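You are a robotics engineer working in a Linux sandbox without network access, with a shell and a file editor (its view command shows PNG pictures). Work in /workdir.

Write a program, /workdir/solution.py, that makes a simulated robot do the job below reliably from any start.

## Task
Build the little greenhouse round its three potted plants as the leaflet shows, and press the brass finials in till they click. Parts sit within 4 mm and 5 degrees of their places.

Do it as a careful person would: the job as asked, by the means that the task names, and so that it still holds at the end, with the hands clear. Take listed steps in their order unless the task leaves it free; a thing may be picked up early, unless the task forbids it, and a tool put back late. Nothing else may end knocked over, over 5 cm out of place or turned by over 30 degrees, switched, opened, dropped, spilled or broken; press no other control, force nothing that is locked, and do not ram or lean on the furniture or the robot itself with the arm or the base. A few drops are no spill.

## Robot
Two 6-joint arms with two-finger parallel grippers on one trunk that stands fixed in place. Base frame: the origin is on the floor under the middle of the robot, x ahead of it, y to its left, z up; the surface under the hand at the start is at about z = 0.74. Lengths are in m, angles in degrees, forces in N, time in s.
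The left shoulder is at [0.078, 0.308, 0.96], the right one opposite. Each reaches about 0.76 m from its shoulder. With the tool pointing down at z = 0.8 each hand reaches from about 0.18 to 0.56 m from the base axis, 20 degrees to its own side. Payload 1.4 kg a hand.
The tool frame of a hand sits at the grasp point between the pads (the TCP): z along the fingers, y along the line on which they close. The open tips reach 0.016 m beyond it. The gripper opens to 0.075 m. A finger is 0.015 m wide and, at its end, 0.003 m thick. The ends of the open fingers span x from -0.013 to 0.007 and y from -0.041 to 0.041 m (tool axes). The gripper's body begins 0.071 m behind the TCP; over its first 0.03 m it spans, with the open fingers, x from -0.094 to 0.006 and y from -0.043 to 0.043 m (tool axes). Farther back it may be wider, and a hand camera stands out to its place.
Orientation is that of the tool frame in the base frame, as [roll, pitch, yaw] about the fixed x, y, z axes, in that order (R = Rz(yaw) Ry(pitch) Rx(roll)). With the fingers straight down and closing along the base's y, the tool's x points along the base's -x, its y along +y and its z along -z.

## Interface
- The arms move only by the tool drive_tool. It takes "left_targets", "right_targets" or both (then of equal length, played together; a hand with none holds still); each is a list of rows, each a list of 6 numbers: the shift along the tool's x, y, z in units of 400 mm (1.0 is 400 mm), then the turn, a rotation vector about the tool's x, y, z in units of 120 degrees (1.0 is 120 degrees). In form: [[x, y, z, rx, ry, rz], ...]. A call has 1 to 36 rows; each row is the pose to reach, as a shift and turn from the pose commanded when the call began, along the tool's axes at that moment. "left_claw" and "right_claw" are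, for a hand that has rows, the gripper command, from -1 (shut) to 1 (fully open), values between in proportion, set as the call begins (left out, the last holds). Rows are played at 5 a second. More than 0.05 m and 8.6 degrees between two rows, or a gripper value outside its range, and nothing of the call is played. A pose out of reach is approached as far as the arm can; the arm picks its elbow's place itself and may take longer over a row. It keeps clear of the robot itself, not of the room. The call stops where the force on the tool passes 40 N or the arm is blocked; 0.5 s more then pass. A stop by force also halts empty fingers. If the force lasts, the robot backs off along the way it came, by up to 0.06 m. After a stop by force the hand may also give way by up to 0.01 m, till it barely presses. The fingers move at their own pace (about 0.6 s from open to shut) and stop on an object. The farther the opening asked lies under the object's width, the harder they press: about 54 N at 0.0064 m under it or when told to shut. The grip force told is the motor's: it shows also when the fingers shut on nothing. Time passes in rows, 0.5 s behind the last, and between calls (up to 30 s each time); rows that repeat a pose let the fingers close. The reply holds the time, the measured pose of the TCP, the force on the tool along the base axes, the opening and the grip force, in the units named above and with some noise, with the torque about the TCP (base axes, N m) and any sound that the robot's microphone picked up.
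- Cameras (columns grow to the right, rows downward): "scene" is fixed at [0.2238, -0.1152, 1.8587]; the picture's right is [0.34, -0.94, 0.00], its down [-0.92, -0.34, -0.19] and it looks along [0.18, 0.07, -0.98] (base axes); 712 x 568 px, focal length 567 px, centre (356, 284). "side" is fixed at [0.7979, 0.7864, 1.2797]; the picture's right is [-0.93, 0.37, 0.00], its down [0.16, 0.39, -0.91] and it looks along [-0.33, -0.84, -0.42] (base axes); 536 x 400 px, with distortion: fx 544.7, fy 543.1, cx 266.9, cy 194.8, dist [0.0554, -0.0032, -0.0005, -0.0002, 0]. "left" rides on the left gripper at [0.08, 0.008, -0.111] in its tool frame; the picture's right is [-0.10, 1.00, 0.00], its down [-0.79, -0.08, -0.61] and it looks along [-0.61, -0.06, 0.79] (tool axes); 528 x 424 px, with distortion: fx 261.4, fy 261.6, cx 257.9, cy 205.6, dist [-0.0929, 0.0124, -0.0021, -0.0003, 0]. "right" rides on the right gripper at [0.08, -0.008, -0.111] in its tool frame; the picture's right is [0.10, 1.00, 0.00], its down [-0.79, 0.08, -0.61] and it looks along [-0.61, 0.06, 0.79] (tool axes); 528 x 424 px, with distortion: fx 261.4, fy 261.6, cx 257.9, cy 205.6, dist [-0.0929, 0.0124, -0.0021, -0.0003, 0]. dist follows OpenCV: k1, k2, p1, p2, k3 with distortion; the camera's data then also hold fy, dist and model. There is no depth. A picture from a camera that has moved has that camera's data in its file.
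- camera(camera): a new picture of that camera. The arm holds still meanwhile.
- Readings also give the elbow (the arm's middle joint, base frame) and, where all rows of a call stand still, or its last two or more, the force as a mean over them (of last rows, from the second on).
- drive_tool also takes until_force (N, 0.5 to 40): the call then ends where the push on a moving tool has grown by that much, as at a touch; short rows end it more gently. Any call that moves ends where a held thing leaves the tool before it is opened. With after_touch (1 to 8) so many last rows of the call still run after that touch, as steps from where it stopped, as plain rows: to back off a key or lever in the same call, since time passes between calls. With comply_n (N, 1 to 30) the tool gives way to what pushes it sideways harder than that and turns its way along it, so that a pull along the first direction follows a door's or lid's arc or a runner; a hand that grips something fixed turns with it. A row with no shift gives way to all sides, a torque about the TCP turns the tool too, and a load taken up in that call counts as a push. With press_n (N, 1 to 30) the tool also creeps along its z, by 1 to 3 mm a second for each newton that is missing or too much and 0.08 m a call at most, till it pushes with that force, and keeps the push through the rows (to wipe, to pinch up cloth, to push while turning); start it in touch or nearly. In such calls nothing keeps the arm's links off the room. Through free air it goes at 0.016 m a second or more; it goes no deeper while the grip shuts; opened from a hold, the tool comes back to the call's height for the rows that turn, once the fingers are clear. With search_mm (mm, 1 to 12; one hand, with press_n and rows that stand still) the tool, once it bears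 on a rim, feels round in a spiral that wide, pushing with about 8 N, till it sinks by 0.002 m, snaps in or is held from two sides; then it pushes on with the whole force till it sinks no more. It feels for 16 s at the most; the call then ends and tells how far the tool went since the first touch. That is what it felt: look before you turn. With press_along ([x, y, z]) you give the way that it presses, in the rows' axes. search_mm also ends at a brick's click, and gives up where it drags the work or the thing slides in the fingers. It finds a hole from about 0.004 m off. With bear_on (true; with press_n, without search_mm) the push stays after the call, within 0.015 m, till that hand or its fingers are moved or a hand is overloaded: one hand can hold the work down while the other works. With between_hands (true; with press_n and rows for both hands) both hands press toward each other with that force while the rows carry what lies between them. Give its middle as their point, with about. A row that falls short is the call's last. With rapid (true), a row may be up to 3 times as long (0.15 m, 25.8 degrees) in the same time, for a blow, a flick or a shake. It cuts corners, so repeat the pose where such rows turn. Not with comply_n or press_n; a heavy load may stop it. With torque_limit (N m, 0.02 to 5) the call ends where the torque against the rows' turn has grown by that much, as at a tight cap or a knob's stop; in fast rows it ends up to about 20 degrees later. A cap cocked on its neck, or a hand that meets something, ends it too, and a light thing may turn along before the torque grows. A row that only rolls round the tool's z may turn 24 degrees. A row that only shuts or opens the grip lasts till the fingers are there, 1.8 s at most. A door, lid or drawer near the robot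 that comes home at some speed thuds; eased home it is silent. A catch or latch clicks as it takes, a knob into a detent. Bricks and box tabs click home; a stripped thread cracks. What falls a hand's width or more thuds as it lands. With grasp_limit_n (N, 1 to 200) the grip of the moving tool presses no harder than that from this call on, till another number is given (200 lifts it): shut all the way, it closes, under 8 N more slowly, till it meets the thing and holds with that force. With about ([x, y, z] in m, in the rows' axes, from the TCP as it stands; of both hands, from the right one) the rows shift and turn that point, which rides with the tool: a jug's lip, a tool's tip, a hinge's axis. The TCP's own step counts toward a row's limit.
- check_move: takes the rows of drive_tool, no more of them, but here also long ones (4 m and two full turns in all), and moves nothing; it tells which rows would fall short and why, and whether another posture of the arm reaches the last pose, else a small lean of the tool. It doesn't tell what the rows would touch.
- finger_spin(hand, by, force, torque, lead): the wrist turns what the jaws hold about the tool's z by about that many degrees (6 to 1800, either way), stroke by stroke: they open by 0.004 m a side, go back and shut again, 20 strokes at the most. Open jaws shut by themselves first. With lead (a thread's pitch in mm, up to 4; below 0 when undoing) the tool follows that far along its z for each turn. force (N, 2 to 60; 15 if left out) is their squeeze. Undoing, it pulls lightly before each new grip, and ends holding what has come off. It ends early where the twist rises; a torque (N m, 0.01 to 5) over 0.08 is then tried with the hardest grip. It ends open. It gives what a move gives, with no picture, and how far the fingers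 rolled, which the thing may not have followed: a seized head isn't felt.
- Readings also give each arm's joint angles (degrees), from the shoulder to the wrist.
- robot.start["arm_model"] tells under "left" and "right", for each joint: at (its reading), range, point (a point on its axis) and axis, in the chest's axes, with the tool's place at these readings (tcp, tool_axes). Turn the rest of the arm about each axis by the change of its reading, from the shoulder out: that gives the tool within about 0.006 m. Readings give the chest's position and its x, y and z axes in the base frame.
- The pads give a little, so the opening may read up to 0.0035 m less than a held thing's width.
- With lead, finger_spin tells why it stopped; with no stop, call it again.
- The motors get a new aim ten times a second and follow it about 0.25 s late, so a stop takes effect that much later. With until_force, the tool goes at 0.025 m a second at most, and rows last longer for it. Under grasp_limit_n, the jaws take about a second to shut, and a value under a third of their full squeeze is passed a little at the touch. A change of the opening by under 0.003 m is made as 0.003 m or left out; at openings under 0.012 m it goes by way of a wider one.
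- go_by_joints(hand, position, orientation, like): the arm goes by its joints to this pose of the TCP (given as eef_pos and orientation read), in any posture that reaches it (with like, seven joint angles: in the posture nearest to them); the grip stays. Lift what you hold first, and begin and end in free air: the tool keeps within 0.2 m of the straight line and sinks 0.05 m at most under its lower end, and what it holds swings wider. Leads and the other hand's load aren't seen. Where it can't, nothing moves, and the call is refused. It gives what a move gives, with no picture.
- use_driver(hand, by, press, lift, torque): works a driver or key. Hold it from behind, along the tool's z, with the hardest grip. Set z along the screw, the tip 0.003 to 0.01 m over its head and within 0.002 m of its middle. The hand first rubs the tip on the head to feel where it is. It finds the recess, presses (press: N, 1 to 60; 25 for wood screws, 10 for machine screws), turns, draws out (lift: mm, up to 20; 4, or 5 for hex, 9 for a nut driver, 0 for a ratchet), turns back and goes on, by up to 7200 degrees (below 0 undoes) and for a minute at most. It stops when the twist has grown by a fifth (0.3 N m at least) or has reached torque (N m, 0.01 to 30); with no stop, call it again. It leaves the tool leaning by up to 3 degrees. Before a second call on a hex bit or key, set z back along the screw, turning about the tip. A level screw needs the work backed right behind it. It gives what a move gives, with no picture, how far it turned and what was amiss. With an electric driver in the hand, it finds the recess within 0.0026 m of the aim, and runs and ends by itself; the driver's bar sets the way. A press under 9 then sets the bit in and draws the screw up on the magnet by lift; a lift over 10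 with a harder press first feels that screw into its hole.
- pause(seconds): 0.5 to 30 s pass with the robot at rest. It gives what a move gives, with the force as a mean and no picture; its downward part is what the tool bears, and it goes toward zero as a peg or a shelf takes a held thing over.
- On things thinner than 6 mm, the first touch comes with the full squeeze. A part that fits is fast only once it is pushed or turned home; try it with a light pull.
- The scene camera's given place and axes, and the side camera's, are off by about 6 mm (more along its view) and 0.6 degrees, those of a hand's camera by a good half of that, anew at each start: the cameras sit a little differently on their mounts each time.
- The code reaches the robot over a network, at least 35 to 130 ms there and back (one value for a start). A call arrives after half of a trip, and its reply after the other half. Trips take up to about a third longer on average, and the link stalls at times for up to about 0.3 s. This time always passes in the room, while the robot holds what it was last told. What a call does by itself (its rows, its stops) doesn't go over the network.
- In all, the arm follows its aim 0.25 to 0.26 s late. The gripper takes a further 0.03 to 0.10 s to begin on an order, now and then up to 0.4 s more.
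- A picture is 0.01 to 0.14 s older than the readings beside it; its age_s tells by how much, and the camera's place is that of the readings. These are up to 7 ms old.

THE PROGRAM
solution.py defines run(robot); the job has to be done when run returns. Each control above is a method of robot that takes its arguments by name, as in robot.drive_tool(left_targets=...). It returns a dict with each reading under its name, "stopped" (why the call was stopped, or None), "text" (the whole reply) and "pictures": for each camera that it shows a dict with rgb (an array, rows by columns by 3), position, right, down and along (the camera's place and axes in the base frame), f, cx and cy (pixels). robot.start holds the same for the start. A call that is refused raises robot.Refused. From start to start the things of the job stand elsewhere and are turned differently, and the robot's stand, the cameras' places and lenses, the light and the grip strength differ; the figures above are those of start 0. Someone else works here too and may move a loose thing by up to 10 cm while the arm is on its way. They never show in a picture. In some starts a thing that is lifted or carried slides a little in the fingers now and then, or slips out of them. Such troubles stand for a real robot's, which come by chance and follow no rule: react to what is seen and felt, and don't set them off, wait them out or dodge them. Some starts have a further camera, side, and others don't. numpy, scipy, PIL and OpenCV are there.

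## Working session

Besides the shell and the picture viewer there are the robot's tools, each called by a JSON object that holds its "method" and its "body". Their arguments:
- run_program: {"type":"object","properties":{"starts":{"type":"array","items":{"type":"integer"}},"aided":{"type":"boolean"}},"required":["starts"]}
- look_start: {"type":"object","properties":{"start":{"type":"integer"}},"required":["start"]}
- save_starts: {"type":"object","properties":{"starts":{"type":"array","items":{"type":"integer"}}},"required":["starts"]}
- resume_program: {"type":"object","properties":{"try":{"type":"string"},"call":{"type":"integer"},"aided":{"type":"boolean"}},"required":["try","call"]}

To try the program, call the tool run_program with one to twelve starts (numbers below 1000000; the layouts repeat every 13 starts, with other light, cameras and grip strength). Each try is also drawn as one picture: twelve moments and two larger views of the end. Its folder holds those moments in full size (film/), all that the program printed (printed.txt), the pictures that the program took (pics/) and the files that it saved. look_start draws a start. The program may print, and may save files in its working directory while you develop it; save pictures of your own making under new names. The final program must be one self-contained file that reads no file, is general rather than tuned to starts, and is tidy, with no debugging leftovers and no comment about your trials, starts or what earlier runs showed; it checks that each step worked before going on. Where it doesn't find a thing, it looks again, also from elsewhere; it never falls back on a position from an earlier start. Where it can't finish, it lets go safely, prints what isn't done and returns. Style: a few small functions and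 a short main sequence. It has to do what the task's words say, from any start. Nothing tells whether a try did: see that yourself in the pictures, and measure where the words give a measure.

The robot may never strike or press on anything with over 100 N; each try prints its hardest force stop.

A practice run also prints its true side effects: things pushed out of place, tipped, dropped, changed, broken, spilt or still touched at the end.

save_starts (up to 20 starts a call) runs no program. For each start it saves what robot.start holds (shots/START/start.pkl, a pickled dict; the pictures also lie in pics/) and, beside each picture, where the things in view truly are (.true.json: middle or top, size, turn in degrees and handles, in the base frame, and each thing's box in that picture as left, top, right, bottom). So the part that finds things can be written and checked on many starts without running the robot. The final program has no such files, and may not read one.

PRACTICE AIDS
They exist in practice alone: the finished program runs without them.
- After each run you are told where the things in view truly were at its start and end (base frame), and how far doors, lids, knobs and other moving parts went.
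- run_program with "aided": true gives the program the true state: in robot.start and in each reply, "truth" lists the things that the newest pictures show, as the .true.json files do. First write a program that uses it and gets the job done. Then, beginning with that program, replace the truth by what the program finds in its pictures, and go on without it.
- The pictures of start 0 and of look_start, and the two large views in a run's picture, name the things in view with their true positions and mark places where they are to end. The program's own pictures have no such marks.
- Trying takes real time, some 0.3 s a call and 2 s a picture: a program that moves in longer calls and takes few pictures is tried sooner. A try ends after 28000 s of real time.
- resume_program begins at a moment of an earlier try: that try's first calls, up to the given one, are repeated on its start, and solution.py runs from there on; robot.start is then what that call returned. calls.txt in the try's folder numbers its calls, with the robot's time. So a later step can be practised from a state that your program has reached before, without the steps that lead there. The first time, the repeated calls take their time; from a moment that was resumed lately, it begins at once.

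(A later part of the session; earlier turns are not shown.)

View /tmp/a.jpg

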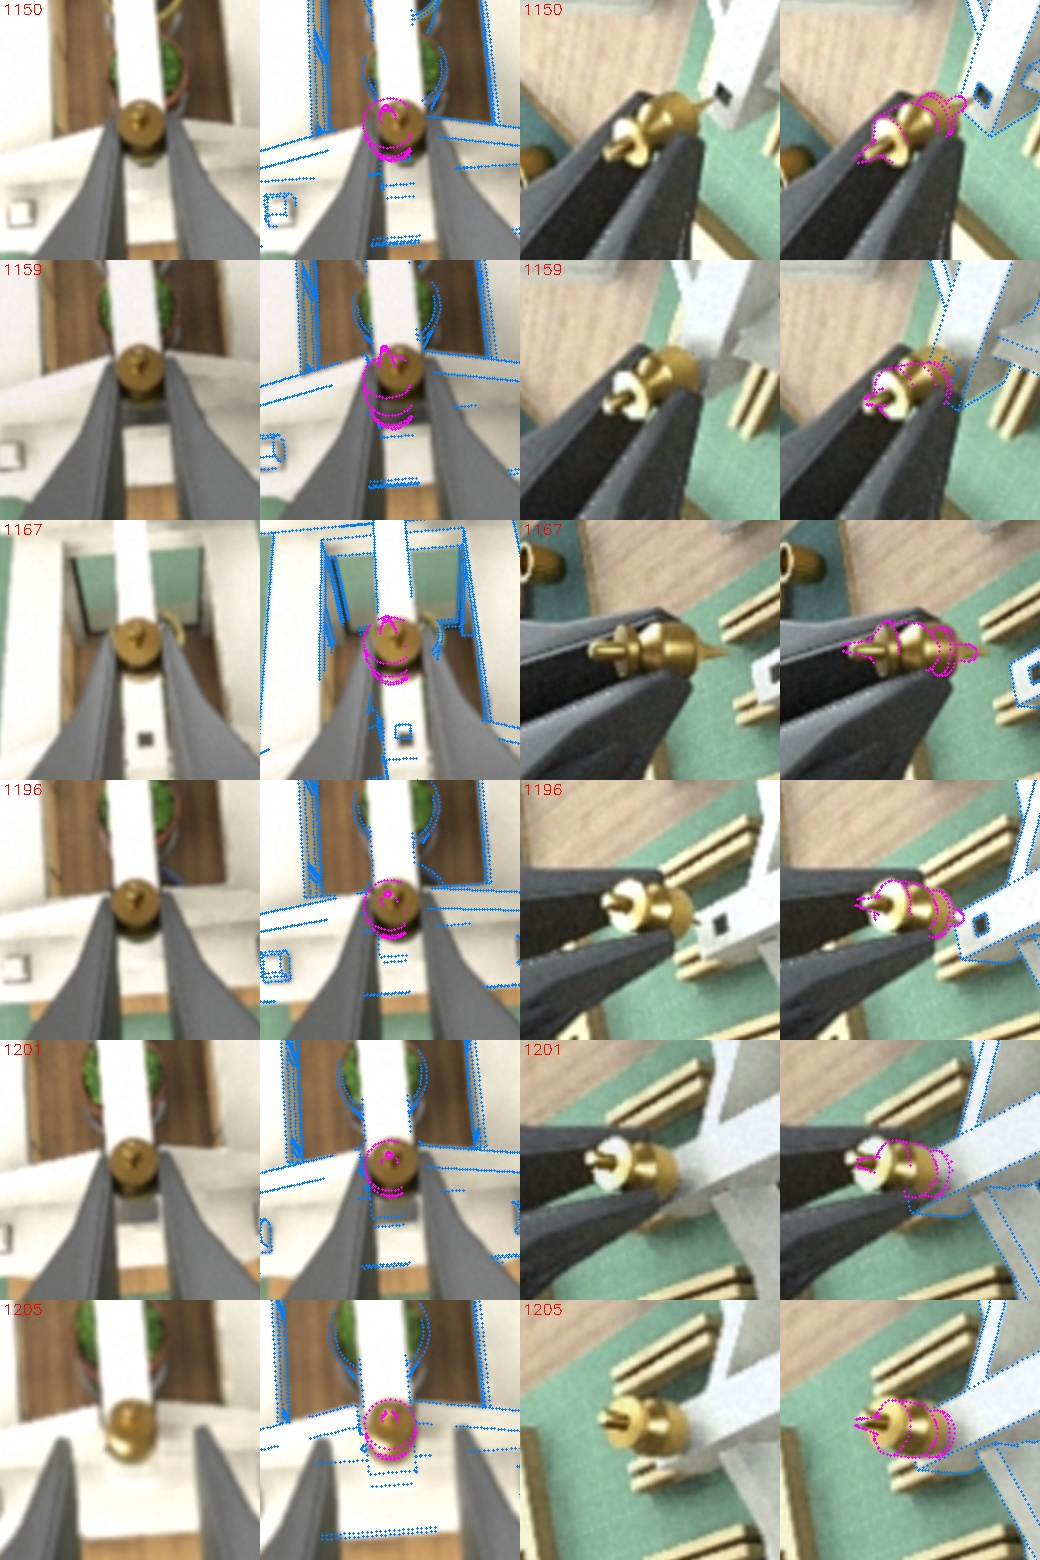

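```bash
cd /workdir; wc -l src/*.py; cat src/g_find.py
```

```text
   127 src/a_kin.py
   328 src/b_vis.py
   220 src/c_shapes.py
   300 src/d_arm.py
   333 src/e_shop.py
   244 src/f_plan.py
   326 src/g_find.py
   598 src/h_work.py
    13 src/i_main.py
  2489 total


# ---------------------------------------------------------------- finding the kit and its loose parts

def camera_pose(picture):
    return pose(picture["position"], np.array([picture["right"], picture["down"], picture["along"]]).T)


def level_grid(low, high, height, grain):
    x, y = np.meshgrid(*(np.arange(a, b + grain / 2, grain) for a, b in zip(low, high)), indexing="ij")
    return np.stack([x, y, np.full(x.shape, height)], -1)


def from_above(bodies, reach, grain):
    """The height and material of some bodies, seen from straight above on a square grid."""
    half = np.ceil(reach / grain) * grain
    grid = level_grid((-half, -half), (half, half), 0.0, grain)
    depth, material, _ = cast(bodies, 20 * Z, unit(grid.reshape(-1, 3) - 20 * Z))
    return 20 - depth.reshape(grid.shape[:2]), material.reshape(grid.shape[:2])


def scene_view(shop):
    return View(shop.picture("scene"), shop.overhead)


def find_kit(shop, picture):
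    """Place the mat, and the scene camera with it. False if the picture does not bear it out."""
    shop.overhead = Body("scene camera")
    shop.overhead.put(None, camera_pose(picture), doubt((6, 6, 10), 0.6))
    view, grid = View(picture, shop.overhead), level_grid((-0.1, -0.9), (1.2, 0.9), MAT_TOP, 0.004)
    tone = sample(view.tones, view.project(grid))
    green = np.clip((-0.12 - tone[..., 1]) / 0.1, 0, 1).astype(np.float32)
    found = []
    for yaw in range(-12, 13, 3):
        shop.mat.put(None, pose(R=turn(Z, yaw)))
        material = from_above([shop.mat, shop.base], 0.48, 0.004)[1]
        mat = (material == MATERIAL["mat"]).astype(np.float32)
        score = cv2.filter2D(green, -1, 2 * mat - cv2.dilate(mat, np.ones((35, 35))), borderType=cv2.BORDER_CONSTANT)
        found.append((score.max(), yaw, grid.reshape(-1, 3)[score.argmax()]))
    _, yaw, middle = max(found, key=lambda f: f[0])
    shop.mat.put(None, pose(middle, turn(Z, yaw)), doubt((15, 15, 0.3), (0.02, 0.02, 3)))
    shop.room.put(None, shop.mat.pose)
    shop.parts = [Part(name, shop.mat, pose(place), doubt(0.8, 0.8)) for name, place in RACKED]
    for reaches in ((6.0, 4.0), (3.0, 2.0)):
        lines = outlines([view], [shop.mat, shop.base] + shop.parts, shop.everything())
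        fine_fit([shop.mat, shop.overhead], lines, reaches)
        shop.room.put(None, shop.mat.pose)
    return support([o for o in lines if o.body is shop.base]) > 0.4


def lying(shape, x, y, R):
    """The pose of a part that lies in this attitude with its middle over a point, and the doubt about it."""
    corners = (shape.corners - shape.middle) @ R.T + (x, y, 0)
    under = corners[corners[:, 2] < corners[:, 2].min() + 0.002]
    on, beside = margin(np.array([x, y])) > 0.003, margin(under).max() < 0
    if np.ptp(corners, axis=0).max() < 0.04:  # too small to lie across the edge
        on, beside = margin(np.array([x, y])) > -0.003, True
    height, unsure = (0, 0.5) if on else (-TABLE_DEPTH, 0.7) if beside else (-TABLE_DEPTH / 2, 4)
    axes = np.kron(np.eye(2), R.T)
    spread = doubt((3, 3, unsure), (2 * unsure, 2 * unsure, np.degrees(0.005 / norm(shape.high - shape.low))))
    return pose((x, y, height - corners[:, 2].min()), R) @ pose(-shape.middle), axes @ spread @ axes.T


def evidence(shop, view, grid, materials):
    """For some materials, how much more the picture looks like them than like the bare mat or table, from 0 to 1."""
    origin, points = view.eye.pose[:3, 3], apply(shop.mat.pose, grid)
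    uv = view.project(points)
    coarse = points[::2, ::2]
    behind = cast(shop.everything(), origin, unit(coarse.reshape(-1, 3) - origin))[1].reshape(coarse.shape[:2])
    behind = np.kron(behind, np.ones((2, 2), int))[:len(grid), :grid.shape[1]]
    behind[~view.inside(uv) | (apply(inv(view.eye.pose), points)[..., 2] < 0)] = MATERIAL["clutter"]
    tone = sample(view.tones, uv)
    mat, table = behind == MATERIAL["mat"], np.isin(behind, (MATERIAL["table"], MATERIAL["unknown"]))
    usual = [np.median(tone[ground], 0) if ground.sum() > 200 else TONES[MATERIAL[name]]
             for ground, name in ((mat, "mat"), (behind == MATERIAL["table"], "table"))]
    near = [cv2.dilate(ground.astype(np.uint8), np.ones((5, 5))) > 0 for ground in (mat, table)]
    free, found = cv2.erode((mat | table).astype(np.uint8), np.ones((2, 2))), {}
    for m in materials:
        glinting = m == MATERIAL["brass"]
        weights = (0.25 if glinting else 1, 1, 1)
        bare = np.min([np.where(n, norm((tone - colour) * weights), 9) for n, colour in zip(near, usual)], 0)
        off = norm((tone - usual[0] + TONES[MATERIAL["mat"]] - TONES[m]) * weights)
        share = 0.8 * bare ** 2 / (bare ** 2 + off ** 2 + 0.0025) * np.exp(-8 * off ** 2) if glinting else bare / (bare + off + 0.03)
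        found[m] = (free * share).astype(np.float32)
    return found


def candidates(shop, view, name, R, count, area=mm((-300, -460), (260, 560)), grain=0.002):
    """The places in an area where a part in this attitude looks most likely from above, as (score, x, y, attitude)."""
    kind = KINDS[name]
    reach = norm(kind.shape.high - kind.shape.middle) + 0.008
    height, material = from_above([Body(name, kind.shape, None, lying(kind.shape, 0, 0, R)[0])], reach, grain / 2)
    there = np.isfinite(height).astype(np.uint8)
    ring = np.subtract(*(cv2.dilate(there, np.ones((1 + round(width / grain),) * 2)) for width in (0.024, 0.008)))
    sizes = {m: np.sqrt(np.sum(material == m)) for m in np.unique(material[there > 0])}
    stencils = {m: 4 * ((material == m) / size ** 2 - ring / ring.sum()) * size / sum(sizes.values()) for m, size in sizes.items()}
    grid = level_grid(*area, np.median(height[there > 0]) - 0.008 * (name in POTS), grain)
    grid[..., 2] -= TABLE_DEPTH * (margin(grid) < 0)
    likely = evidence(shop, view, grid, sizes)
    yaws = np.arange(0, 360 / len(kind.turns) if R[2, 2] > 0.99 else 360, np.degrees(2 * grain / reach))
    scores = np.zeros((len(yaws),) + grid.shape[:2], np.float32)
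    for (i, yaw), m in itertools.product(enumerate(yaws), sizes):
        spin = cv2.getRotationMatrix2D((len(there) // 2,) * 2, yaw, 1)
        stencil = cv2.warpAffine(cv2.GaussianBlur(stencils[m], (3, 3), 0), spin, there.shape)[::2, ::2]
        scores[i] += cv2.filter2D(likely[m], -1, stencil, borderType=cv2.BORDER_CONSTANT)
    best, yaw, found = scores.max(0), yaws[scores.argmax(0)], []
    ground = apply(shop.mat.pose, grid.reshape(-1, 3) * (1, 1, 0) + 0.005 * Z)
    gaps = [body.shape.distance(apply(inv(body.pose), ground)).reshape(best.shape) for body in (shop.mat, shop.room)]
    best[(np.min(gaps, 0) < 0.004) | (np.min(gaps, 0) > 0.0145)] = 0  # in a rack or behind the leaflet, or off the table
    for _ in range(count):
        i = np.unravel_index(best.argmax(), best.shape)
        found.append((best[i], *grid[i][:2], turn(Z, yaw[i]) @ R))
        best[norm(grid - grid[i]) < 0.015] = 0
    return found


def silhouette(view, shape, T, middle, scale, half):
    """A shape's picture, on a square grid of this scale and half width about a pixel."""
    stencil = np.zeros((2 * half + 1,) * 2, np.uint8)
    for corners in np.split((view.project(apply(T, shape.corners)) - middle) / scale + half, len(shape.material)):
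        cv2.fillConvexPoly(stencil, cv2.convexHull(np.round(16 * corners).astype(np.int32)), 1, shift=4)
    return stencil.astype(np.float32)


def brass_in(view, uv, scene, distance):
    """How much yellower than its surroundings each pixel of a grid is, from 0 to 1, and whether it is clear of wood and nearer things."""
    _, green, blue = np.moveaxis(np.log(sample(view.rgb, uv) + 4), -1, 0)
    ground = cv2.morphologyEx(cv2.blur(green - blue, (5, 5)), cv2.MORPH_OPEN, cv2.getStructuringElement(cv2.MORPH_ELLIPSE, (37, 37)))
    yellow, coarse = green - blue - np.maximum(ground, np.median(green - blue)), uv[1::3, 1::3]
    depth, material = (image.reshape(coarse.shape[:2]) for image in cast(scene, view.eye.pose[:3, 3], view.rays(coarse))[:2])
    wood = cv2.dilate(np.uint8(material == MATERIAL["wood"]), np.ones((2, 2)))
    clear = cv2.resize(np.float32((depth > distance - 0.012) & view.inside(coarse, 1) & (wood == 0)), green.shape)
    return np.clip(yellow / max(0.75 * np.percentile(yellow * clear, 100 - 25000 / yellow.size), 0.15), 0, 1) * clear, clear


def by_colour(shop, finial, view, reach):
    """Fit a lying finial by its colour, since its edges mislead on the brown table. Gives the fit's quality, the pose and its doubt."""
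    shape, local, origin, grain, half = finial.shape, finial.local, view.eye.pose[:3, 3], 0.0005, 48
    scene, start = [body for body in shop.everything() if body is not finial], apply(inv(shop.mat.pose), origin)[0]
    end_on = finial.inspected and abs(unit(origin - finial.middle()) @ finial.pose[:3, 2]) > 0.7
    for turns, reach in (([0], reach), ([0], 0.003)) if end_on else ((range(0, 360, 10), reach), (range(-8, 9, 2), 0.003)):
        at = apply(local, shape.middle)[0]
        middle, scale = view.project(apply(shop.mat.pose, at)[0]), grain * view.focal[0] / norm(at - start)
        steps = np.arange(-half - int(reach / grain), half + int(reach / grain) + 1)
        uv, fits = middle + scale * np.stack(np.meshgrid(steps, steps), -1), []
        brass, clear = brass_in(view, uv, scene, norm(at - start))
        for angle in turns:
            R = turn(Z, angle) @ local[:3, :3]
            stencil = silhouette(view, shape, shop.mat.pose @ pose(at, R) @ pose(-shape.middle), middle, scale, half)
            _, score, _, corner = cv2.minMaxLoc(cv2.matchTemplate(np.float32(brass - 0.5 * clear), stencil, cv2.TM_CCORR))
            fits.append((score * (1 + 0.04 * finial.inspected * np.cos(np.radians(angle))), corner, R, stencil))
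        _, (i, j), R, stencil = max(fits, key=lambda fit: fit[0])
        ray = view.rays(uv[j + half, i + half])[0] @ shop.mat.pose[:3, :3]
        for _ in range(2):
            x, y, _ = start + ray * (apply(local, shape.middle)[0, 2] - start[2]) / ray[2]
            local, unsure = lying(shape, x, y, R)
    brass, clear = (image[j:j + 2 * half + 1, i:i + 2 * half + 1] for image in (brass, clear))
    along = 30 * unit(np.subtract(*view.project(apply(shop.mat.pose @ local, mm((0, 0, 0), (0, 0, 30))))))
    streak = sum(cv2.warpAffine(stencil, np.c_[np.eye(2), s * along], stencil.shape) for s in BOTH)  # a wooden edge goes on, a finial ends
    ring = cv2.dilate(stencil, np.ones((17, 17))) - stencil
    return (brass * (stencil - 0.4 * streak)).sum() / (np.maximum(clear, 0.5) * stencil + brass * ring).sum(), local, unsure


def bear_out(shop, view, part):
    """Fit a guessed part to a view. Gives the share of it that shows."""
    scene = shop.everything() + [part]
    if part.tiny:
        quality, local, unsure = by_colour(shop, part, view, 0.006)
        part.put(shop.mat, local, unsure)
        return quality
    if view.eye is not shop.overhead and part.parent is shop.mat and outlines([view], [part], scene, 2):
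        shop.make_out(part, [view], scene)
    if lines := outlines([view], [part], scene, 2):
        fine_fit([part], lines, (2.5, 2.0))
        part.put(part.parent, part.local, part.doubt)
    return support(lines)


def sightings(shop, view, name):
    """Parts of this name that a view may show, lying about or standing in a berth, each with its merit."""
    kind, close, found = KINDS[name], view.eye is not shop.overhead, []
    guesses = [(score, Part(name, shop.mat, *lying(kind.shape, x, y, attitude))) for R in kind.rests[:1 + close]
               for score, x, y, attitude in candidates(shop, view, name, R, 5)]
    guesses += [(None, Part(name, parent, place, doubt(1.5, 1.5))) for what, parent, place in shop.berths if what == name and close]
    taken = 2 * [p.middle() for p in shop.parts] + [apply(shop.mat.pose, spot)[0] for spot in shop.mirages]
    others = [body for body in shop.standing() if body is not shop.room]
    for score, part in guesses:
        borne = bear_out(shop, view, part) if view.inside(view.project(part.middle()), -60) else 0
        part.plain = 0 if close else borne
        if borne <= 0 or sum(norm(part.middle() - place) < 0.012 for place in taken) >= 2:
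            continue
        free = clearance(carried(pose(0.005 * Z) @ part.pose, kind.balls)[None], others)[0] > -0.005
        if score is None:
            found.append((2.5 * (borne - 0.45) * (not part.tiny), part))
        elif free and borne > (BRASSY if part.tiny else 0.5) * close:
            found.append((score * (0.4 + borne) + 0.5 * max(borne - 0.7, 0), part))
    return found


def search(shop, view, least):
    """Add to the known parts the missing ones that a view shows, the plainest first. Gives them with their merits."""
    names, found = missing(shop), []
    while names:
        rivals = set(names) & set(POTS) if names[0] in POTS else names[:1]
        merit, part = max([s for name in sorted(rivals) for s in sightings(shop, view, name)], key=lambda s: s[0], default=(0, None))
        if merit > least:
            shop.parts.append(part)
            found.append((merit, part))
            names.remove(part.name)
        else:
            names = [name for name in names if name not in rivals]
    return found


def fit_mount(shop, arm):
    """Find how a hand's camera sits from where it sees the fingers."""
    shots = []
    for opening in (OPEN, 0.02):
        arm.grip(opening)
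        shots.append((shop.view(arm), hand_bodies(arm.opening)))
    for _, (palm, *_) in shots:
        palm.put(None, arm.body.pose)
    arm.eye.put(arm.body, MOUNTS[arm.hand], doubt(2.5, 0.25))
    for reaches in ((7.0, 4.0), (3.0, 2.0)):
        fine_fit([arm.eye], [o for view, hand in shots for o in outlines([view], hand[1:], hand)], reaches)


def get_bearings(shop, arm):
    """Learn an arm's errors by looking at the kit from a few sides."""
    for i, middle in enumerate([mm(-20, 60 * SIDE[arm.hand], 20), mm(-90, 200, 20), mm(-40, 0, 20)]):
        shop.watch(arm, apply(shop.mat.pose, middle + mm((-90, -120, 0), (90, 120, 0), (-90, 120, 0), (90, -120, 0))), near=0.3 - 0.03 * i)
        if i == 0:
            fit_mount(shop, arm)
        shop.look([arm])
    shop.park(arm)


def spare(shop, name):
    return [p for p in shop.parts if p.name == name and p.home is None]


def missing(shop):
    return list((Counter(LOOSE + [name for name, _ in RACKED]) - Counter(p.name for p in shop.parts)).elements())


def hover(shop, spot, reach, **wishes):
    """Bring a hand camera over a spot of the mat. Gives its arm."""
    points = apply(shop.mat.pose, spot + np.c_[reach * SQUARE, np.zeros(4)])
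    arms = shop.arms[::1 if points[:, 1].mean() > 0 else -1]
    return next((arm for arm in arms if shop.watch(arm, points, **wishes)), None)


def peer(shop, spot):
    """Search round a spot of the mat with a hand camera."""
    if missing(shop) and (arm := hover(shop, spot, 0.08, near=0.22, steep=0.9)):
        shop.look([arm])
        search(shop, shop.view(arm), 0.25)


def inspect(shop, finial):
    """See from straight above which way a finial points. The views on the way to a grip often show it end-on."""
    arm = hover(shop, apply(finial.local, finial.shape.middle)[0], 0.03, near=0.16, steep=1.5)
    if arm and not shop.look([arm], finial):
        shop.forget(finial)
    finial.inspected = True


def follow_leads(shop):
    while (new := [p for p in shop.parts if p.tiny and not p.inspected]) or shop.leads:
        inspect(shop, new[0]) if new else peer(shop, shop.leads.pop())


def off_place(part, goal):
    weights = (0.6, 0.6, 1) if part.kind.slots else 1  # a pane leans with the posts
    return norm((apply(part.local, part.shape.corners) - apply(goal, part.shape.corners)) * weights).max()


def review(shop, part):
    """Look closely at a part that was built in. If it is gone or has shifted, its step is open again."""
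    for steep in (0.9, 0.6):
        arm = hover(shop, apply(inv(shop.mat.pose), part.middle())[0], 0.05, steep=steep)
        part.unsettle(2, 2)
        if not arm or (shop.look([arm], part) and off_place(part, part.home) < 0.0045):
            return
    part.home = None
    if part.shown <= 0.4:
        shop.forget(part)


def take_stock(shop, needed=None):
    """See from overhead that the spare parts and the top of the house lie as they did, and look for the missing parts:
    where they were last known to be, from overhead, and at last all over the mat."""
    follow_leads(shop)
    shop.clear_away()
    view, scene = scene_view(shop), shop.everything()
    for body, reach in ((shop.mat, 6), (shop.mat, 20), (shop.base, 10)):
        refind(body, [b for b in [shop.mat, shop.base] + shop.parts if b.hangs_on(body)], [view], scene, sliding(reach))
    for part in [p for p in shop.parts if p.name in LOOSE and p.home is None]:
        before = part.plain
        part.plain = by_colour(shop, part, view, 0.006)[0] if part.tiny else support(outlines([view], [part], scene, 2))
        if part.plain < 0.75 * before - 0.15:
            shop.forget(part)
    doubted = [p for p in shop.parts if p.name in ("ridge", "roof") and p.home is not None and support(outlines([view], [p], scene, 2)) < 0.45]
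    for merit, part in search(shop, view, 0.1):
        if merit < 0.3:
            shop.forget(part)
            shop.berths.append((part.name, shop.mat, part.local))
    for part in doubted:
        review(shop, part)
    follow_leads(shop)
    for _ in range(2 if missing(shop) != shop.given_up or (needed and not spare(shop, needed)) else 0):
        shop.leads = [mm(x, y, 0) for y, x in itertools.product((-330, -180, -30, 120, 270, 420), (10, -180))]
        follow_leads(shop)
        shop.mirages = [] if missing(shop) else shop.mirages
    shop.given_up = missing(shop)


def survey(shop):
    for arm in shop.arms:
        arm.sync()
        arm.travel(np.array([arm.q, shop.resting(arm)]))
    if not any(find_kit(shop, shop.picture("scene")) for _ in range(3)):
        raise Trouble("the kit is not in sight")
    search(shop, scene_view(shop), 0.3)
    for arm in shop.arms:
        get_bearings(shop, arm)
```

```bash
cd /workdir; cat src/e_shop.py
```

```text
# ---------------------------------------------------------------- the workplace: what is where, looking at it, and getting about in it

STANDOFF, BRASSY = 0.035, 0.27


class Trouble(Exception):
    """A step did not work as planned; the caller looks again and tries anew."""


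class GivingUp(Exception):
    """There is no use in trying on."""


def sliding(millimetres):
    """The doubt about the base or the mat when it may have slid so far."""
    return doubt((millimetres, millimetres, 0.02), (0.01, 0.01, 0.5 * millimetres))


class Part(Body):
    def __init__(self, name, parent, local, unsure):
        super().__init__(name, KINDS[name].shape)
        self.kind, self.home, self.width, self.inspected = KINDS[name], None, 0.0, False
        self.shown = self.due = self.plain = 0.0  # share of its edges in the last look, their number, and the share from overhead
        self.put(parent, local, unsure)

    def middle(self):
        return apply(self.pose, self.shape.middle)[0]

    def feet(self):
        return apply(self.local, self.kind.feet)

    @property
    def tiny(self):
        """True for a finial that lies about. It is told by its colour, not by its edges."""
        return self.name == "finial" and self.parent.name == "mat"

    def slip(self, millimetres, degrees):
        """The doubt that comes of sliding between the pads, along a rack, or about on what the part stands on."""
        if self.parent.name == "mat" and self.name not in LOOSE and self.local[2, 2] > 0.98:
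            return doubt(millimetres * np.array([0.15, 1, 0.15]), degrees * np.array([0.15, 0.4, 0.15]))
        square, pivot = (Y, 0 * Z) if self.parent.name == "hand" else (Z, apply(self.local, self.shape.middle)[0])
        carry = adjoint(inv(self.local) @ pose(pivot))
        return carry @ doubt(millimetres * (1 - square), degrees * square) @ carry.T

    def unsettle(self, millimetres, degrees):
        self.doubt = self.doubt + self.slip(millimetres, degrees) + doubt(millimetres / 4, degrees / 4)


class Shop:
    def __init__(self, robot):
        self.robot, self.random = robot, np.random.default_rng(0)
        self.arms = [Arm(self, hand) for hand in HANDS]
        for arm in self.arms:
            arm.read(robot.start)
            arm.lens = View(robot.start["pictures"][arm.hand], arm.eye)
        self.mat, self.trunk = Body("mat", mat_shape()), Body("trunk", TRUNK)
        self.base, self.room = Body("base", base_shape(), self.mat), Body("room", surroundings())
        self.base.doubt = sliding(0.5)
        self.parts, self.mirages, self.leads, self.given_up, self.heard, self.overhead = [], [], [], [], "", None
        self.berths = [(name, self.mat, pose(place)) for name, place in RACKED]

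    def call(self, control, **arguments):
        try:
            reply = getattr(self.robot, control)(**arguments)
        except self.robot.Refused as reason:
            raise Trouble(f"the robot refuses: {reason}") from None
        for arm in self.arms if control != "camera" else ():
            arm.read(reply)
        self.heard += str(reply.get("heard") or "")
        return reply

    def forget(self, part):
        """Give a part up as lost, and note where to look for it first. What is given up twice at one spot is a mirage."""
        self.parts.remove(part)
        spot = apply(inv(self.mat.pose), part.middle())[0]
        self.mirages += [spot] * (part.parent is self.mat)
        self.leads.append(spot * (1, 1, 0))
        for arm in self.arms:
            arm.held = None if arm.held is part else arm.held

    def check_holds(self):
        for arm in self.arms:
            if (part := arm.held) and arm.opening < max(part.width - 0.005, 0.0009):
                self.forget(part)
                raise Trouble(f"the {part.name} has slipped out")

    def jolt(self, millimetres):
        """Allow for the base having slid on the mat, and the parts on it having shifted in their play."""
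        self.base.doubt = self.base.doubt + sliding(millimetres)
        for part in self.parts:
            if part.parent is self.base:
                part.doubt = part.doubt + doubt((0.4, 0.4, 0.1), 0.2)

    def other(self, arm):
        return self.arms[arm is self.arms[0]]

    def holder(self):
        return next((arm for arm in self.arms if arm.held), None)

    def standing(self, but=None):
        """All that is not carried."""
        return [self.mat, self.base, self.room, self.trunk] + [p for p in self.parts if p.hangs_on(self.mat) and p is not but]

    def obstacles(self, arm):
        other = self.other(arm)
        return self.standing() + other.bodies + [other.held] * bool(other.held)

    def everything(self):
        return [self.mat, self.base, self.room, self.trunk] + self.parts + self.arms[0].bodies + self.arms[1].bodies

    def picture(self, camera):
        return self.call("camera", camera=camera)["pictures"][camera]

    def view(self, arm):
        return View(self.picture(arm.hand), arm.eye)

    def look(self, arms, wanted=None):
        """Take pictures from these hands, and fit the hands and the parts in sight to them. True if the wanted part shows."""
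        views = [self.view(arm) for arm in arms]
        if not (wanted and wanted.tiny):
            self.fit(arms, views, wanted)
            return bool(wanted) and wanted.shown > 0.4
        self.fit(arms, views, None)
        wanted.shown, local, unsure = by_colour(self, wanted, views[0], 0.015)
        if wanted.shown > BRASSY:
            wanted.put(self.mat, local, unsure)
        return wanted.shown > BRASSY

    def fit(self, arms, views, wanted):
        scene, movers = self.everything(), [arm for arm in self.arms if arm in arms or (wanted and arm.held is wanted)]
        slopes = [arm.errors.slopes(arm.q, arm.strain) for arm in movers]
        for arm, H in zip(movers, slopes):
            arm.body.doubt = H @ arm.errors.cov @ H.T + doubt(0.1, 0.02)
        loose, built = ([root] + [p for p in self.parts if p.parent is root and p is not wanted and not p.tiny] for root in (self.mat, self.base))
        shaken = self.base.doubt[0, 0] > 0.001 ** 2
        for arm, view in zip(arms, views):
            rough_fit(arm.body, outlines([view], loose + built * (not shaken), scene, 8))
        if shaken:
            rough_fit(self.base, outlines(views, built, scene, 6))
        for arm, view in zip(arms, views):
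            fine_fit([arm.body] + [self.base] * bool(shaken), outlines([view], loose + built, scene, 8), (5.0, 3.0))
        if shaken:
            refind(self.base, built, views, scene, sliding(6))
        for arm, view in zip(arms, views):
            if support(outlines([view], loose + built, scene, 8)) < 0.25:
                arm.body.local, view.lost = arm.body.expected, True
        if wanted:
            self.make_out(wanted, views, scene)
        for reaches, spacing in (((3.0,), 6), ((2.0, 1.5), 4)):
            lines = outlines([v for v in views if not v.lost], loose + built, scene, 1.5 * spacing)
            lines += outlines(views, [wanted] * bool(wanted), scene, 0.6 * spacing)
            parts = [p for p in self.parts if any(o.body is p for o in lines)]
            left = fine_fit([arm.body for arm in movers] + parts + [self.base], lines, reaches)
        self.base.put(self.mat, self.base.local, left[-6:, -6:] + sliding(0.1))
        blocks = [left[i:i + 6, i:i + 6] for i in range(0, len(left), 6)]
        for part in self.parts:
            own = [o for o in lines if o.body is part]
            part.shown, part.due = support(own), sum(o.worth.sum() for o in own)
        for part, rest in zip(parts, blocks[len(movers):]):
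            part.put(part.parent, *((part.local, rest + doubt(0.2, 0.2)) if part.shown > 0.35 else (part.expected, part.doubt)))
        for arm, H, rest in zip(movers, slopes, blocks):
            arm.errors.learn(H, arm.body.doubt, rest, twist_of(inv(arm.body.expected) @ arm.body.local))
            arm.update()

    def make_out(self, part, views, scene):
        """Get a part near its pose in the pictures. It may have slid or swung, and one that lies may be the other way round."""
        middle, unsure, tries = apply(part.local, part.shape.middle)[0], part.doubt, []
        lies, sight = part.parent is self.mat and abs(part.local[2, 2]) < 0.5, unit(views[0].eye.pose[:3, 3] - part.middle())
        starts = [part.local]
        if lies and part.name == "post" and abs(sight @ part.pose[:3, 2]) < 0.7:
            starts.append(pose(middle, turn(Z, 180)) @ pose(-middle) @ part.local)
        stages = [(0, 1, starts), (1, 0.72, starts)]
        if part.parent is self.base:
            starts += [pose(drop * Z) @ part.local for drop in part.kind.drops[1:]]
            part.doubt, lines = doubt(0.6, 0.5), outlines(views, [part], scene, 3)
            fine_fit([part], lines, (3.0, 2.0))
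            tries.append((support(lines) + 0.15 * (support(lines) > 0.45), starts[0], part.local, part.doubt))
        if part.parent.name == "hand":
            down = -part.parent.pose[2, :3] * (1, 0, 1)
            stages.append((2, 0.45, [pose(way * down, turn(Y, angle)) @ part.local for way in (0, 0.012) for angle in (0, -18, 18, -40, 40)][1:]))
        for stage, enough, some in stages:
            for start in some if max([t[0] for t in tries], default=0) <= enough else ():
                part.put(part.parent, start)
                part.doubt = unsure + bool(stage) * part.slip(6, 7)
                for unknown in [part.slip(6, 7) + doubt(0.1, 0.1)] * bool(stage) + [unsure + doubt(1.0, 0.7)]:
                    rough_fit(part, outlines(views, [part], scene, 3), unknown)
                for reach in (4.0, 2.5):
                    lines = outlines(views, [part], scene, 3)
                    fine_fit([part], lines, (reach,))
                tries.append((support(lines) - 0.06 * stage, start, part.local, part.doubt))
        _, part.expected, part.local, part.doubt = max(tries, key=lambda t: t[0])

    def insight(self, arm, part, free):
        """What a look from an arm would tell of some bodies, going by the edges near the feet of a held part."""
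        feet, H = apply(part.pose, part.kind.feet), 0
        near = [b for b in [self.base] + self.parts if b.shape.distance(apply(inv(b.pose), feet)).min() < 0.04]
        for o in outlines([arm.lens], near, self.everything(), 6):
            J = np.einsum("ni,nij->nj", o.normal, o.motion(free))
            away = norm(apply(o.body.pose, o.points)[:, None] - feet).min(1)
            H = H + J.T @ (J * (o.worth * o.sure / (1 + (away / 0.03) ** 2))[:, None])
        return H

    def blur(self, arm, T, ways):
        """For each set of joint angles of the other arm, the doubt that a look would leave about the feet of a part held at a pose."""
        part, watcher, blurs = arm.held, self.other(arm), []
        arm.show(arm.ik(T))
        free, feet = [arm.body, part, watcher.body], apply(part.pose, part.kind.feet)
        known = np.linalg.inv(block_diag(doubt(3, 1), part.slip(3, 4) + doubt(1, 1), doubt(3, 1))) + self.insight(arm, part, free)
        J = np.concatenate([shifts(body.pose, feet) for body in free[:2]], 2) * np.array([1, 1, 0.4])[:, None]
        for q in ways:
            watcher.show(q)
            left = np.linalg.inv(known + self.insight(watcher, part, free))[:12, :12]
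            blurs.append(np.sqrt(np.einsum("nij,jk,nik->n", J, left, J).mean()))
        for each in self.arms:
            each.show(each.q)
        return np.array(blurs)

    def gaps(self, arm, q, opening, bodies):
        """How far the arm and its load keep from the bodies, at each set of joint angles."""
        balls, own = arm.balls(q, opening)
        if arm.held:
            balls = np.concatenate([balls, carried(arm.frames(q)[-1] @ arm.held.local, arm.held.kind.balls)], -2)
        own = np.minimum(own + 0.02, clearance(balls, [self.trunk]) + 0.01)
        return np.minimum(clearance(balls, [body for body in bodies if body is not self.trunk]), own)

    def kept_upright(self, arm, ways):
        """These ways with more corners, each turned so that the held pot stands upright there."""
        inner = np.concatenate([np.linspace(ways[:, k], ways[:, k + 1], n + 1, axis=1)[:, 1:] for k, n in enumerate((1, 5, 1))], 1)[:, :-1]
        T = arm.frames(inner)[-1] @ arm.held.local
        inner = arm.ik(pose(T[..., :3, 3], rot(np.cross(T[..., :3, 2], Z)) @ T[..., :3, :3]) @ inv(arm.held.local))
        ways = np.concatenate([ways[:, :1], inner, ways[:, -1:]], 1)
        halfway = arm.frames((ways[:, 1:] + ways[:, :-1]) / 2)[-1] @ arm.held.local
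        return ways[np.all(arm.room(inner) > 2, 1) & np.all(halfway[..., 2, 2] > 0.93, 1)]

    def route(self, arm, goal, opening):
        """Corners of a clear way to the goal: straight if possible, else the shortest among some random raised ones."""
        bodies, start = self.obstacles(arm), arm.q
        ends = self.gaps(arm, np.array([start, goal]), opening, bodies)
        upright = arm.held and arm.held.name in POTS and (arm.frames(np.array([start, goal]))[-1] @ arm.held.local)[:, 2, 2].min() > 0.95
        lift = np.array([0, -1, 0.1, 0.9, 0, 0])
        for spread in (0, 0.05, 0.12, 0.2, 0.12, 0.2, 0.3, 0.2, 0.3, 0.45, 0.45):
            count = 80 if spread else 1
            shares = self.random.uniform((0, 0.7), (0.3, 1), (count, 2))[..., None]
            vias = start + shares * (goal - start) + spread * self.random.normal(size=(count, 2, 6))
            vias += (0.35 + spread) * bool(spread) * self.random.uniform(size=(count, 2, 1)) * lift
            vias = np.clip(vias, np.minimum(LOW + 0.12, np.minimum(start, goal)), np.maximum(HIGH - 0.12, np.maximum(start, goal)))
            ways = np.concatenate([np.broadcast_to(start, (count, 1, 6)), vias, np.broadcast_to(goal, (count, 1, 6))], 1)
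            ways = self.kept_upright(arm, ways) if upright else ways
            ways = ways[np.argsort(norm(np.diff(ways, axis=1) * (1, 1, 1, 0.6, 0.5, 0.3)).sum(1))]
            for some in (ways[i:i + 8] for i in range(0, len(ways), 8)):
                counts = [14] + [26 // (ways.shape[1] - 3)] * (ways.shape[1] - 3) + [14]
                q = np.concatenate([np.linspace(some[:, k], some[:, k + 1], n, axis=1) for k, n in enumerate(counts)], 1)
                tips = fk(arm.hand, q)[..., :3, 3]
                gone, ahead = tips - tips[:, :1], tips - tips[:, -1:]
                needed = np.minimum(ends[0] + 0.2 * norm(gone), ends[1] + 0.2 * norm(ahead)) - 0.003
                lowest = np.minimum(tips[:, :1, 2] + 0.5 * norm(gone[..., :2]), tips[:, -1:, 2] + 0.5 * norm(ahead[..., :2])) - 0.01
                clear = np.all((tips[..., 2] > np.minimum(lowest, MAT_TOP + 0.09)) & (q[..., 1] > min(start[1], goal[1], 0) - 0.2), 1)
                clear &= tips[..., 2].max(1) < tips[:, (0, -1), 2].max(1, initial=1.0) + 0.2
                clear[clear] = np.all(self.gaps(arm, q[clear], opening, bodies) >= np.minimum(needed[clear], 0.022), 1) if clear.any() else False
                if clear.any():
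                    return some[clear.argmax()]
        return None

    def draw_off(self, arm):
        """Move a hand a little backward or upward, by the way with the most room."""
        T = arm.body.pose
        ways = np.array([unit(k * Z - (1 - k) * T[:3, 2] + 1e-6) for k in (0.5, 0.75, 0.25, 1, 0)])
        q = arm.ik(pose(ways[:, None] * STANDOFF * np.array([0.2, 0.45, 0.7, 1])[:, None]) @ T)
        gaps = self.gaps(arm, q, arm.opening, self.obstacles(arm))
        way = ways[(gaps.min(1) + 0.1 * gaps.mean(1) + 0.002 * np.minimum(arm.room(q).min(1) - 2, 0)).argmax()]
        arm.line(pose(STANDOFF * way) @ T, 0.007)

    def go(self, arm, goal, opening=None, alone=False):
        """Bring an arm to these joint angles, with the other one out of the way if need be."""
        other, width = self.other(arm), max(arm.opening, opening or 0)
        movable = not (alone or other.held)
        if movable and self.gaps(arm, goal[None], width, other.bodies)[0] < 0.025:
            self.park(other)
        if self.gaps(arm, arm.q[None], width, self.obstacles(arm))[0] < 0.008:
            self.draw_off(arm)
        corners = self.route(arm, goal, width)
        if corners is None and movable:
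            self.park(other)
            corners = self.route(arm, goal, width)
        if corners is None:
            self.draw_off(arm)
            corners = self.route(arm, goal, width)
        if corners is None or not arm.travel(corners, opening):
            arm.shunned.append(arm.frames(goal)[-1])
            raise Trouble(f"no clear way for the {arm.hand} arm")

    def resting(self, arm):
        return np.radians([55 * SIDE[arm.hand], 0, -5, 75, 0, 0])

    def park(self, arm):
        if norm(arm.q - self.resting(arm)) > 0.15:
            self.go(arm, self.resting(arm), alone=True)

    def clear_away(self):
        """Park both arms, the one with more room first."""
        for arm in sorted(self.arms, key=lambda a: -SIDE[a.hand] * a.body.pose[1, 3]):
            self.park(arm)

    def watch(self, arm, points, keep_off=(), near=0.2, steep=0.6, judge=None):
        """Bring an arm's camera to where it sees the points best, clear of the given bodies. A judge may add costs of its own."""
        count, middle = 15000, points.mean(0)
        back = turn(Z, self.random.uniform(0, 360, count)) @ turn(Y, self.random.uniform(5, 80, count)) @ Z
        side = unit(np.cross(Z, back))
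        aimed = np.stack([side, np.cross(-back, side), -back], -1) @ turn(Z, self.random.uniform(-180, 180, count)) @ turn(X, -19)
        q = np.vstack([arm.q, arm.ik(pose(middle + back * self.random.uniform(near, near + 0.18, (count, 1)), aimed) @ inv(arm.eye.local))])
        q = q[((arm.room(q) > 6) & (np.abs(q[:, 4]) < 1.1)) | (np.arange(len(q)) == 0)][:1000]
        balls, own = arm.balls(q, 0.0)
        clear = (own > 0.01) & (clearance(balls, self.standing() + list(keep_off), 0.04) > 0.03)
        if not clear.any():
            return False
        q = q[clear]
        tools = arm.frames(q)[-1]
        eyes = tools @ arm.eye.local
        seen = apply(inv(eyes), points)
        framed = (np.abs(seen[..., 0]) < 0.75 * seen[..., 2]) & (np.abs(seen[..., 1] + 0.38 * seen[..., 2]) < 0.32 * seen[..., 2])
        costs = 6 * norm(seen).mean(1) + 4 * (1 - framed.mean(1)) + 0.25 * norm(q - arm.q) + 0.4 * (norm(q - arm.q) > 0) + 2 * arm.qualms(tools)
        costs += 1.5 * (unit(eyes[:, :3, 3] - middle)[:, 2] - steep) ** 2
        best = np.argsort(costs)[:60]
        for i in best:
            rays = points - eyes[i, :3, 3]
            costs[i] += 4 * np.mean(cast(self.standing() + list(keep_off), eyes[i, :3, 3], unit(rays))[0] < norm(rays) - 0.02)
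        best = best[np.argsort(costs[best])[:24]]
        goal = q[best[(costs[best] + (judge(q[best]) if judge else 0)).argmin()]]
        if norm(goal - arm.q) > 0:
            self.go(arm, goal, 0.0)
        return True
```

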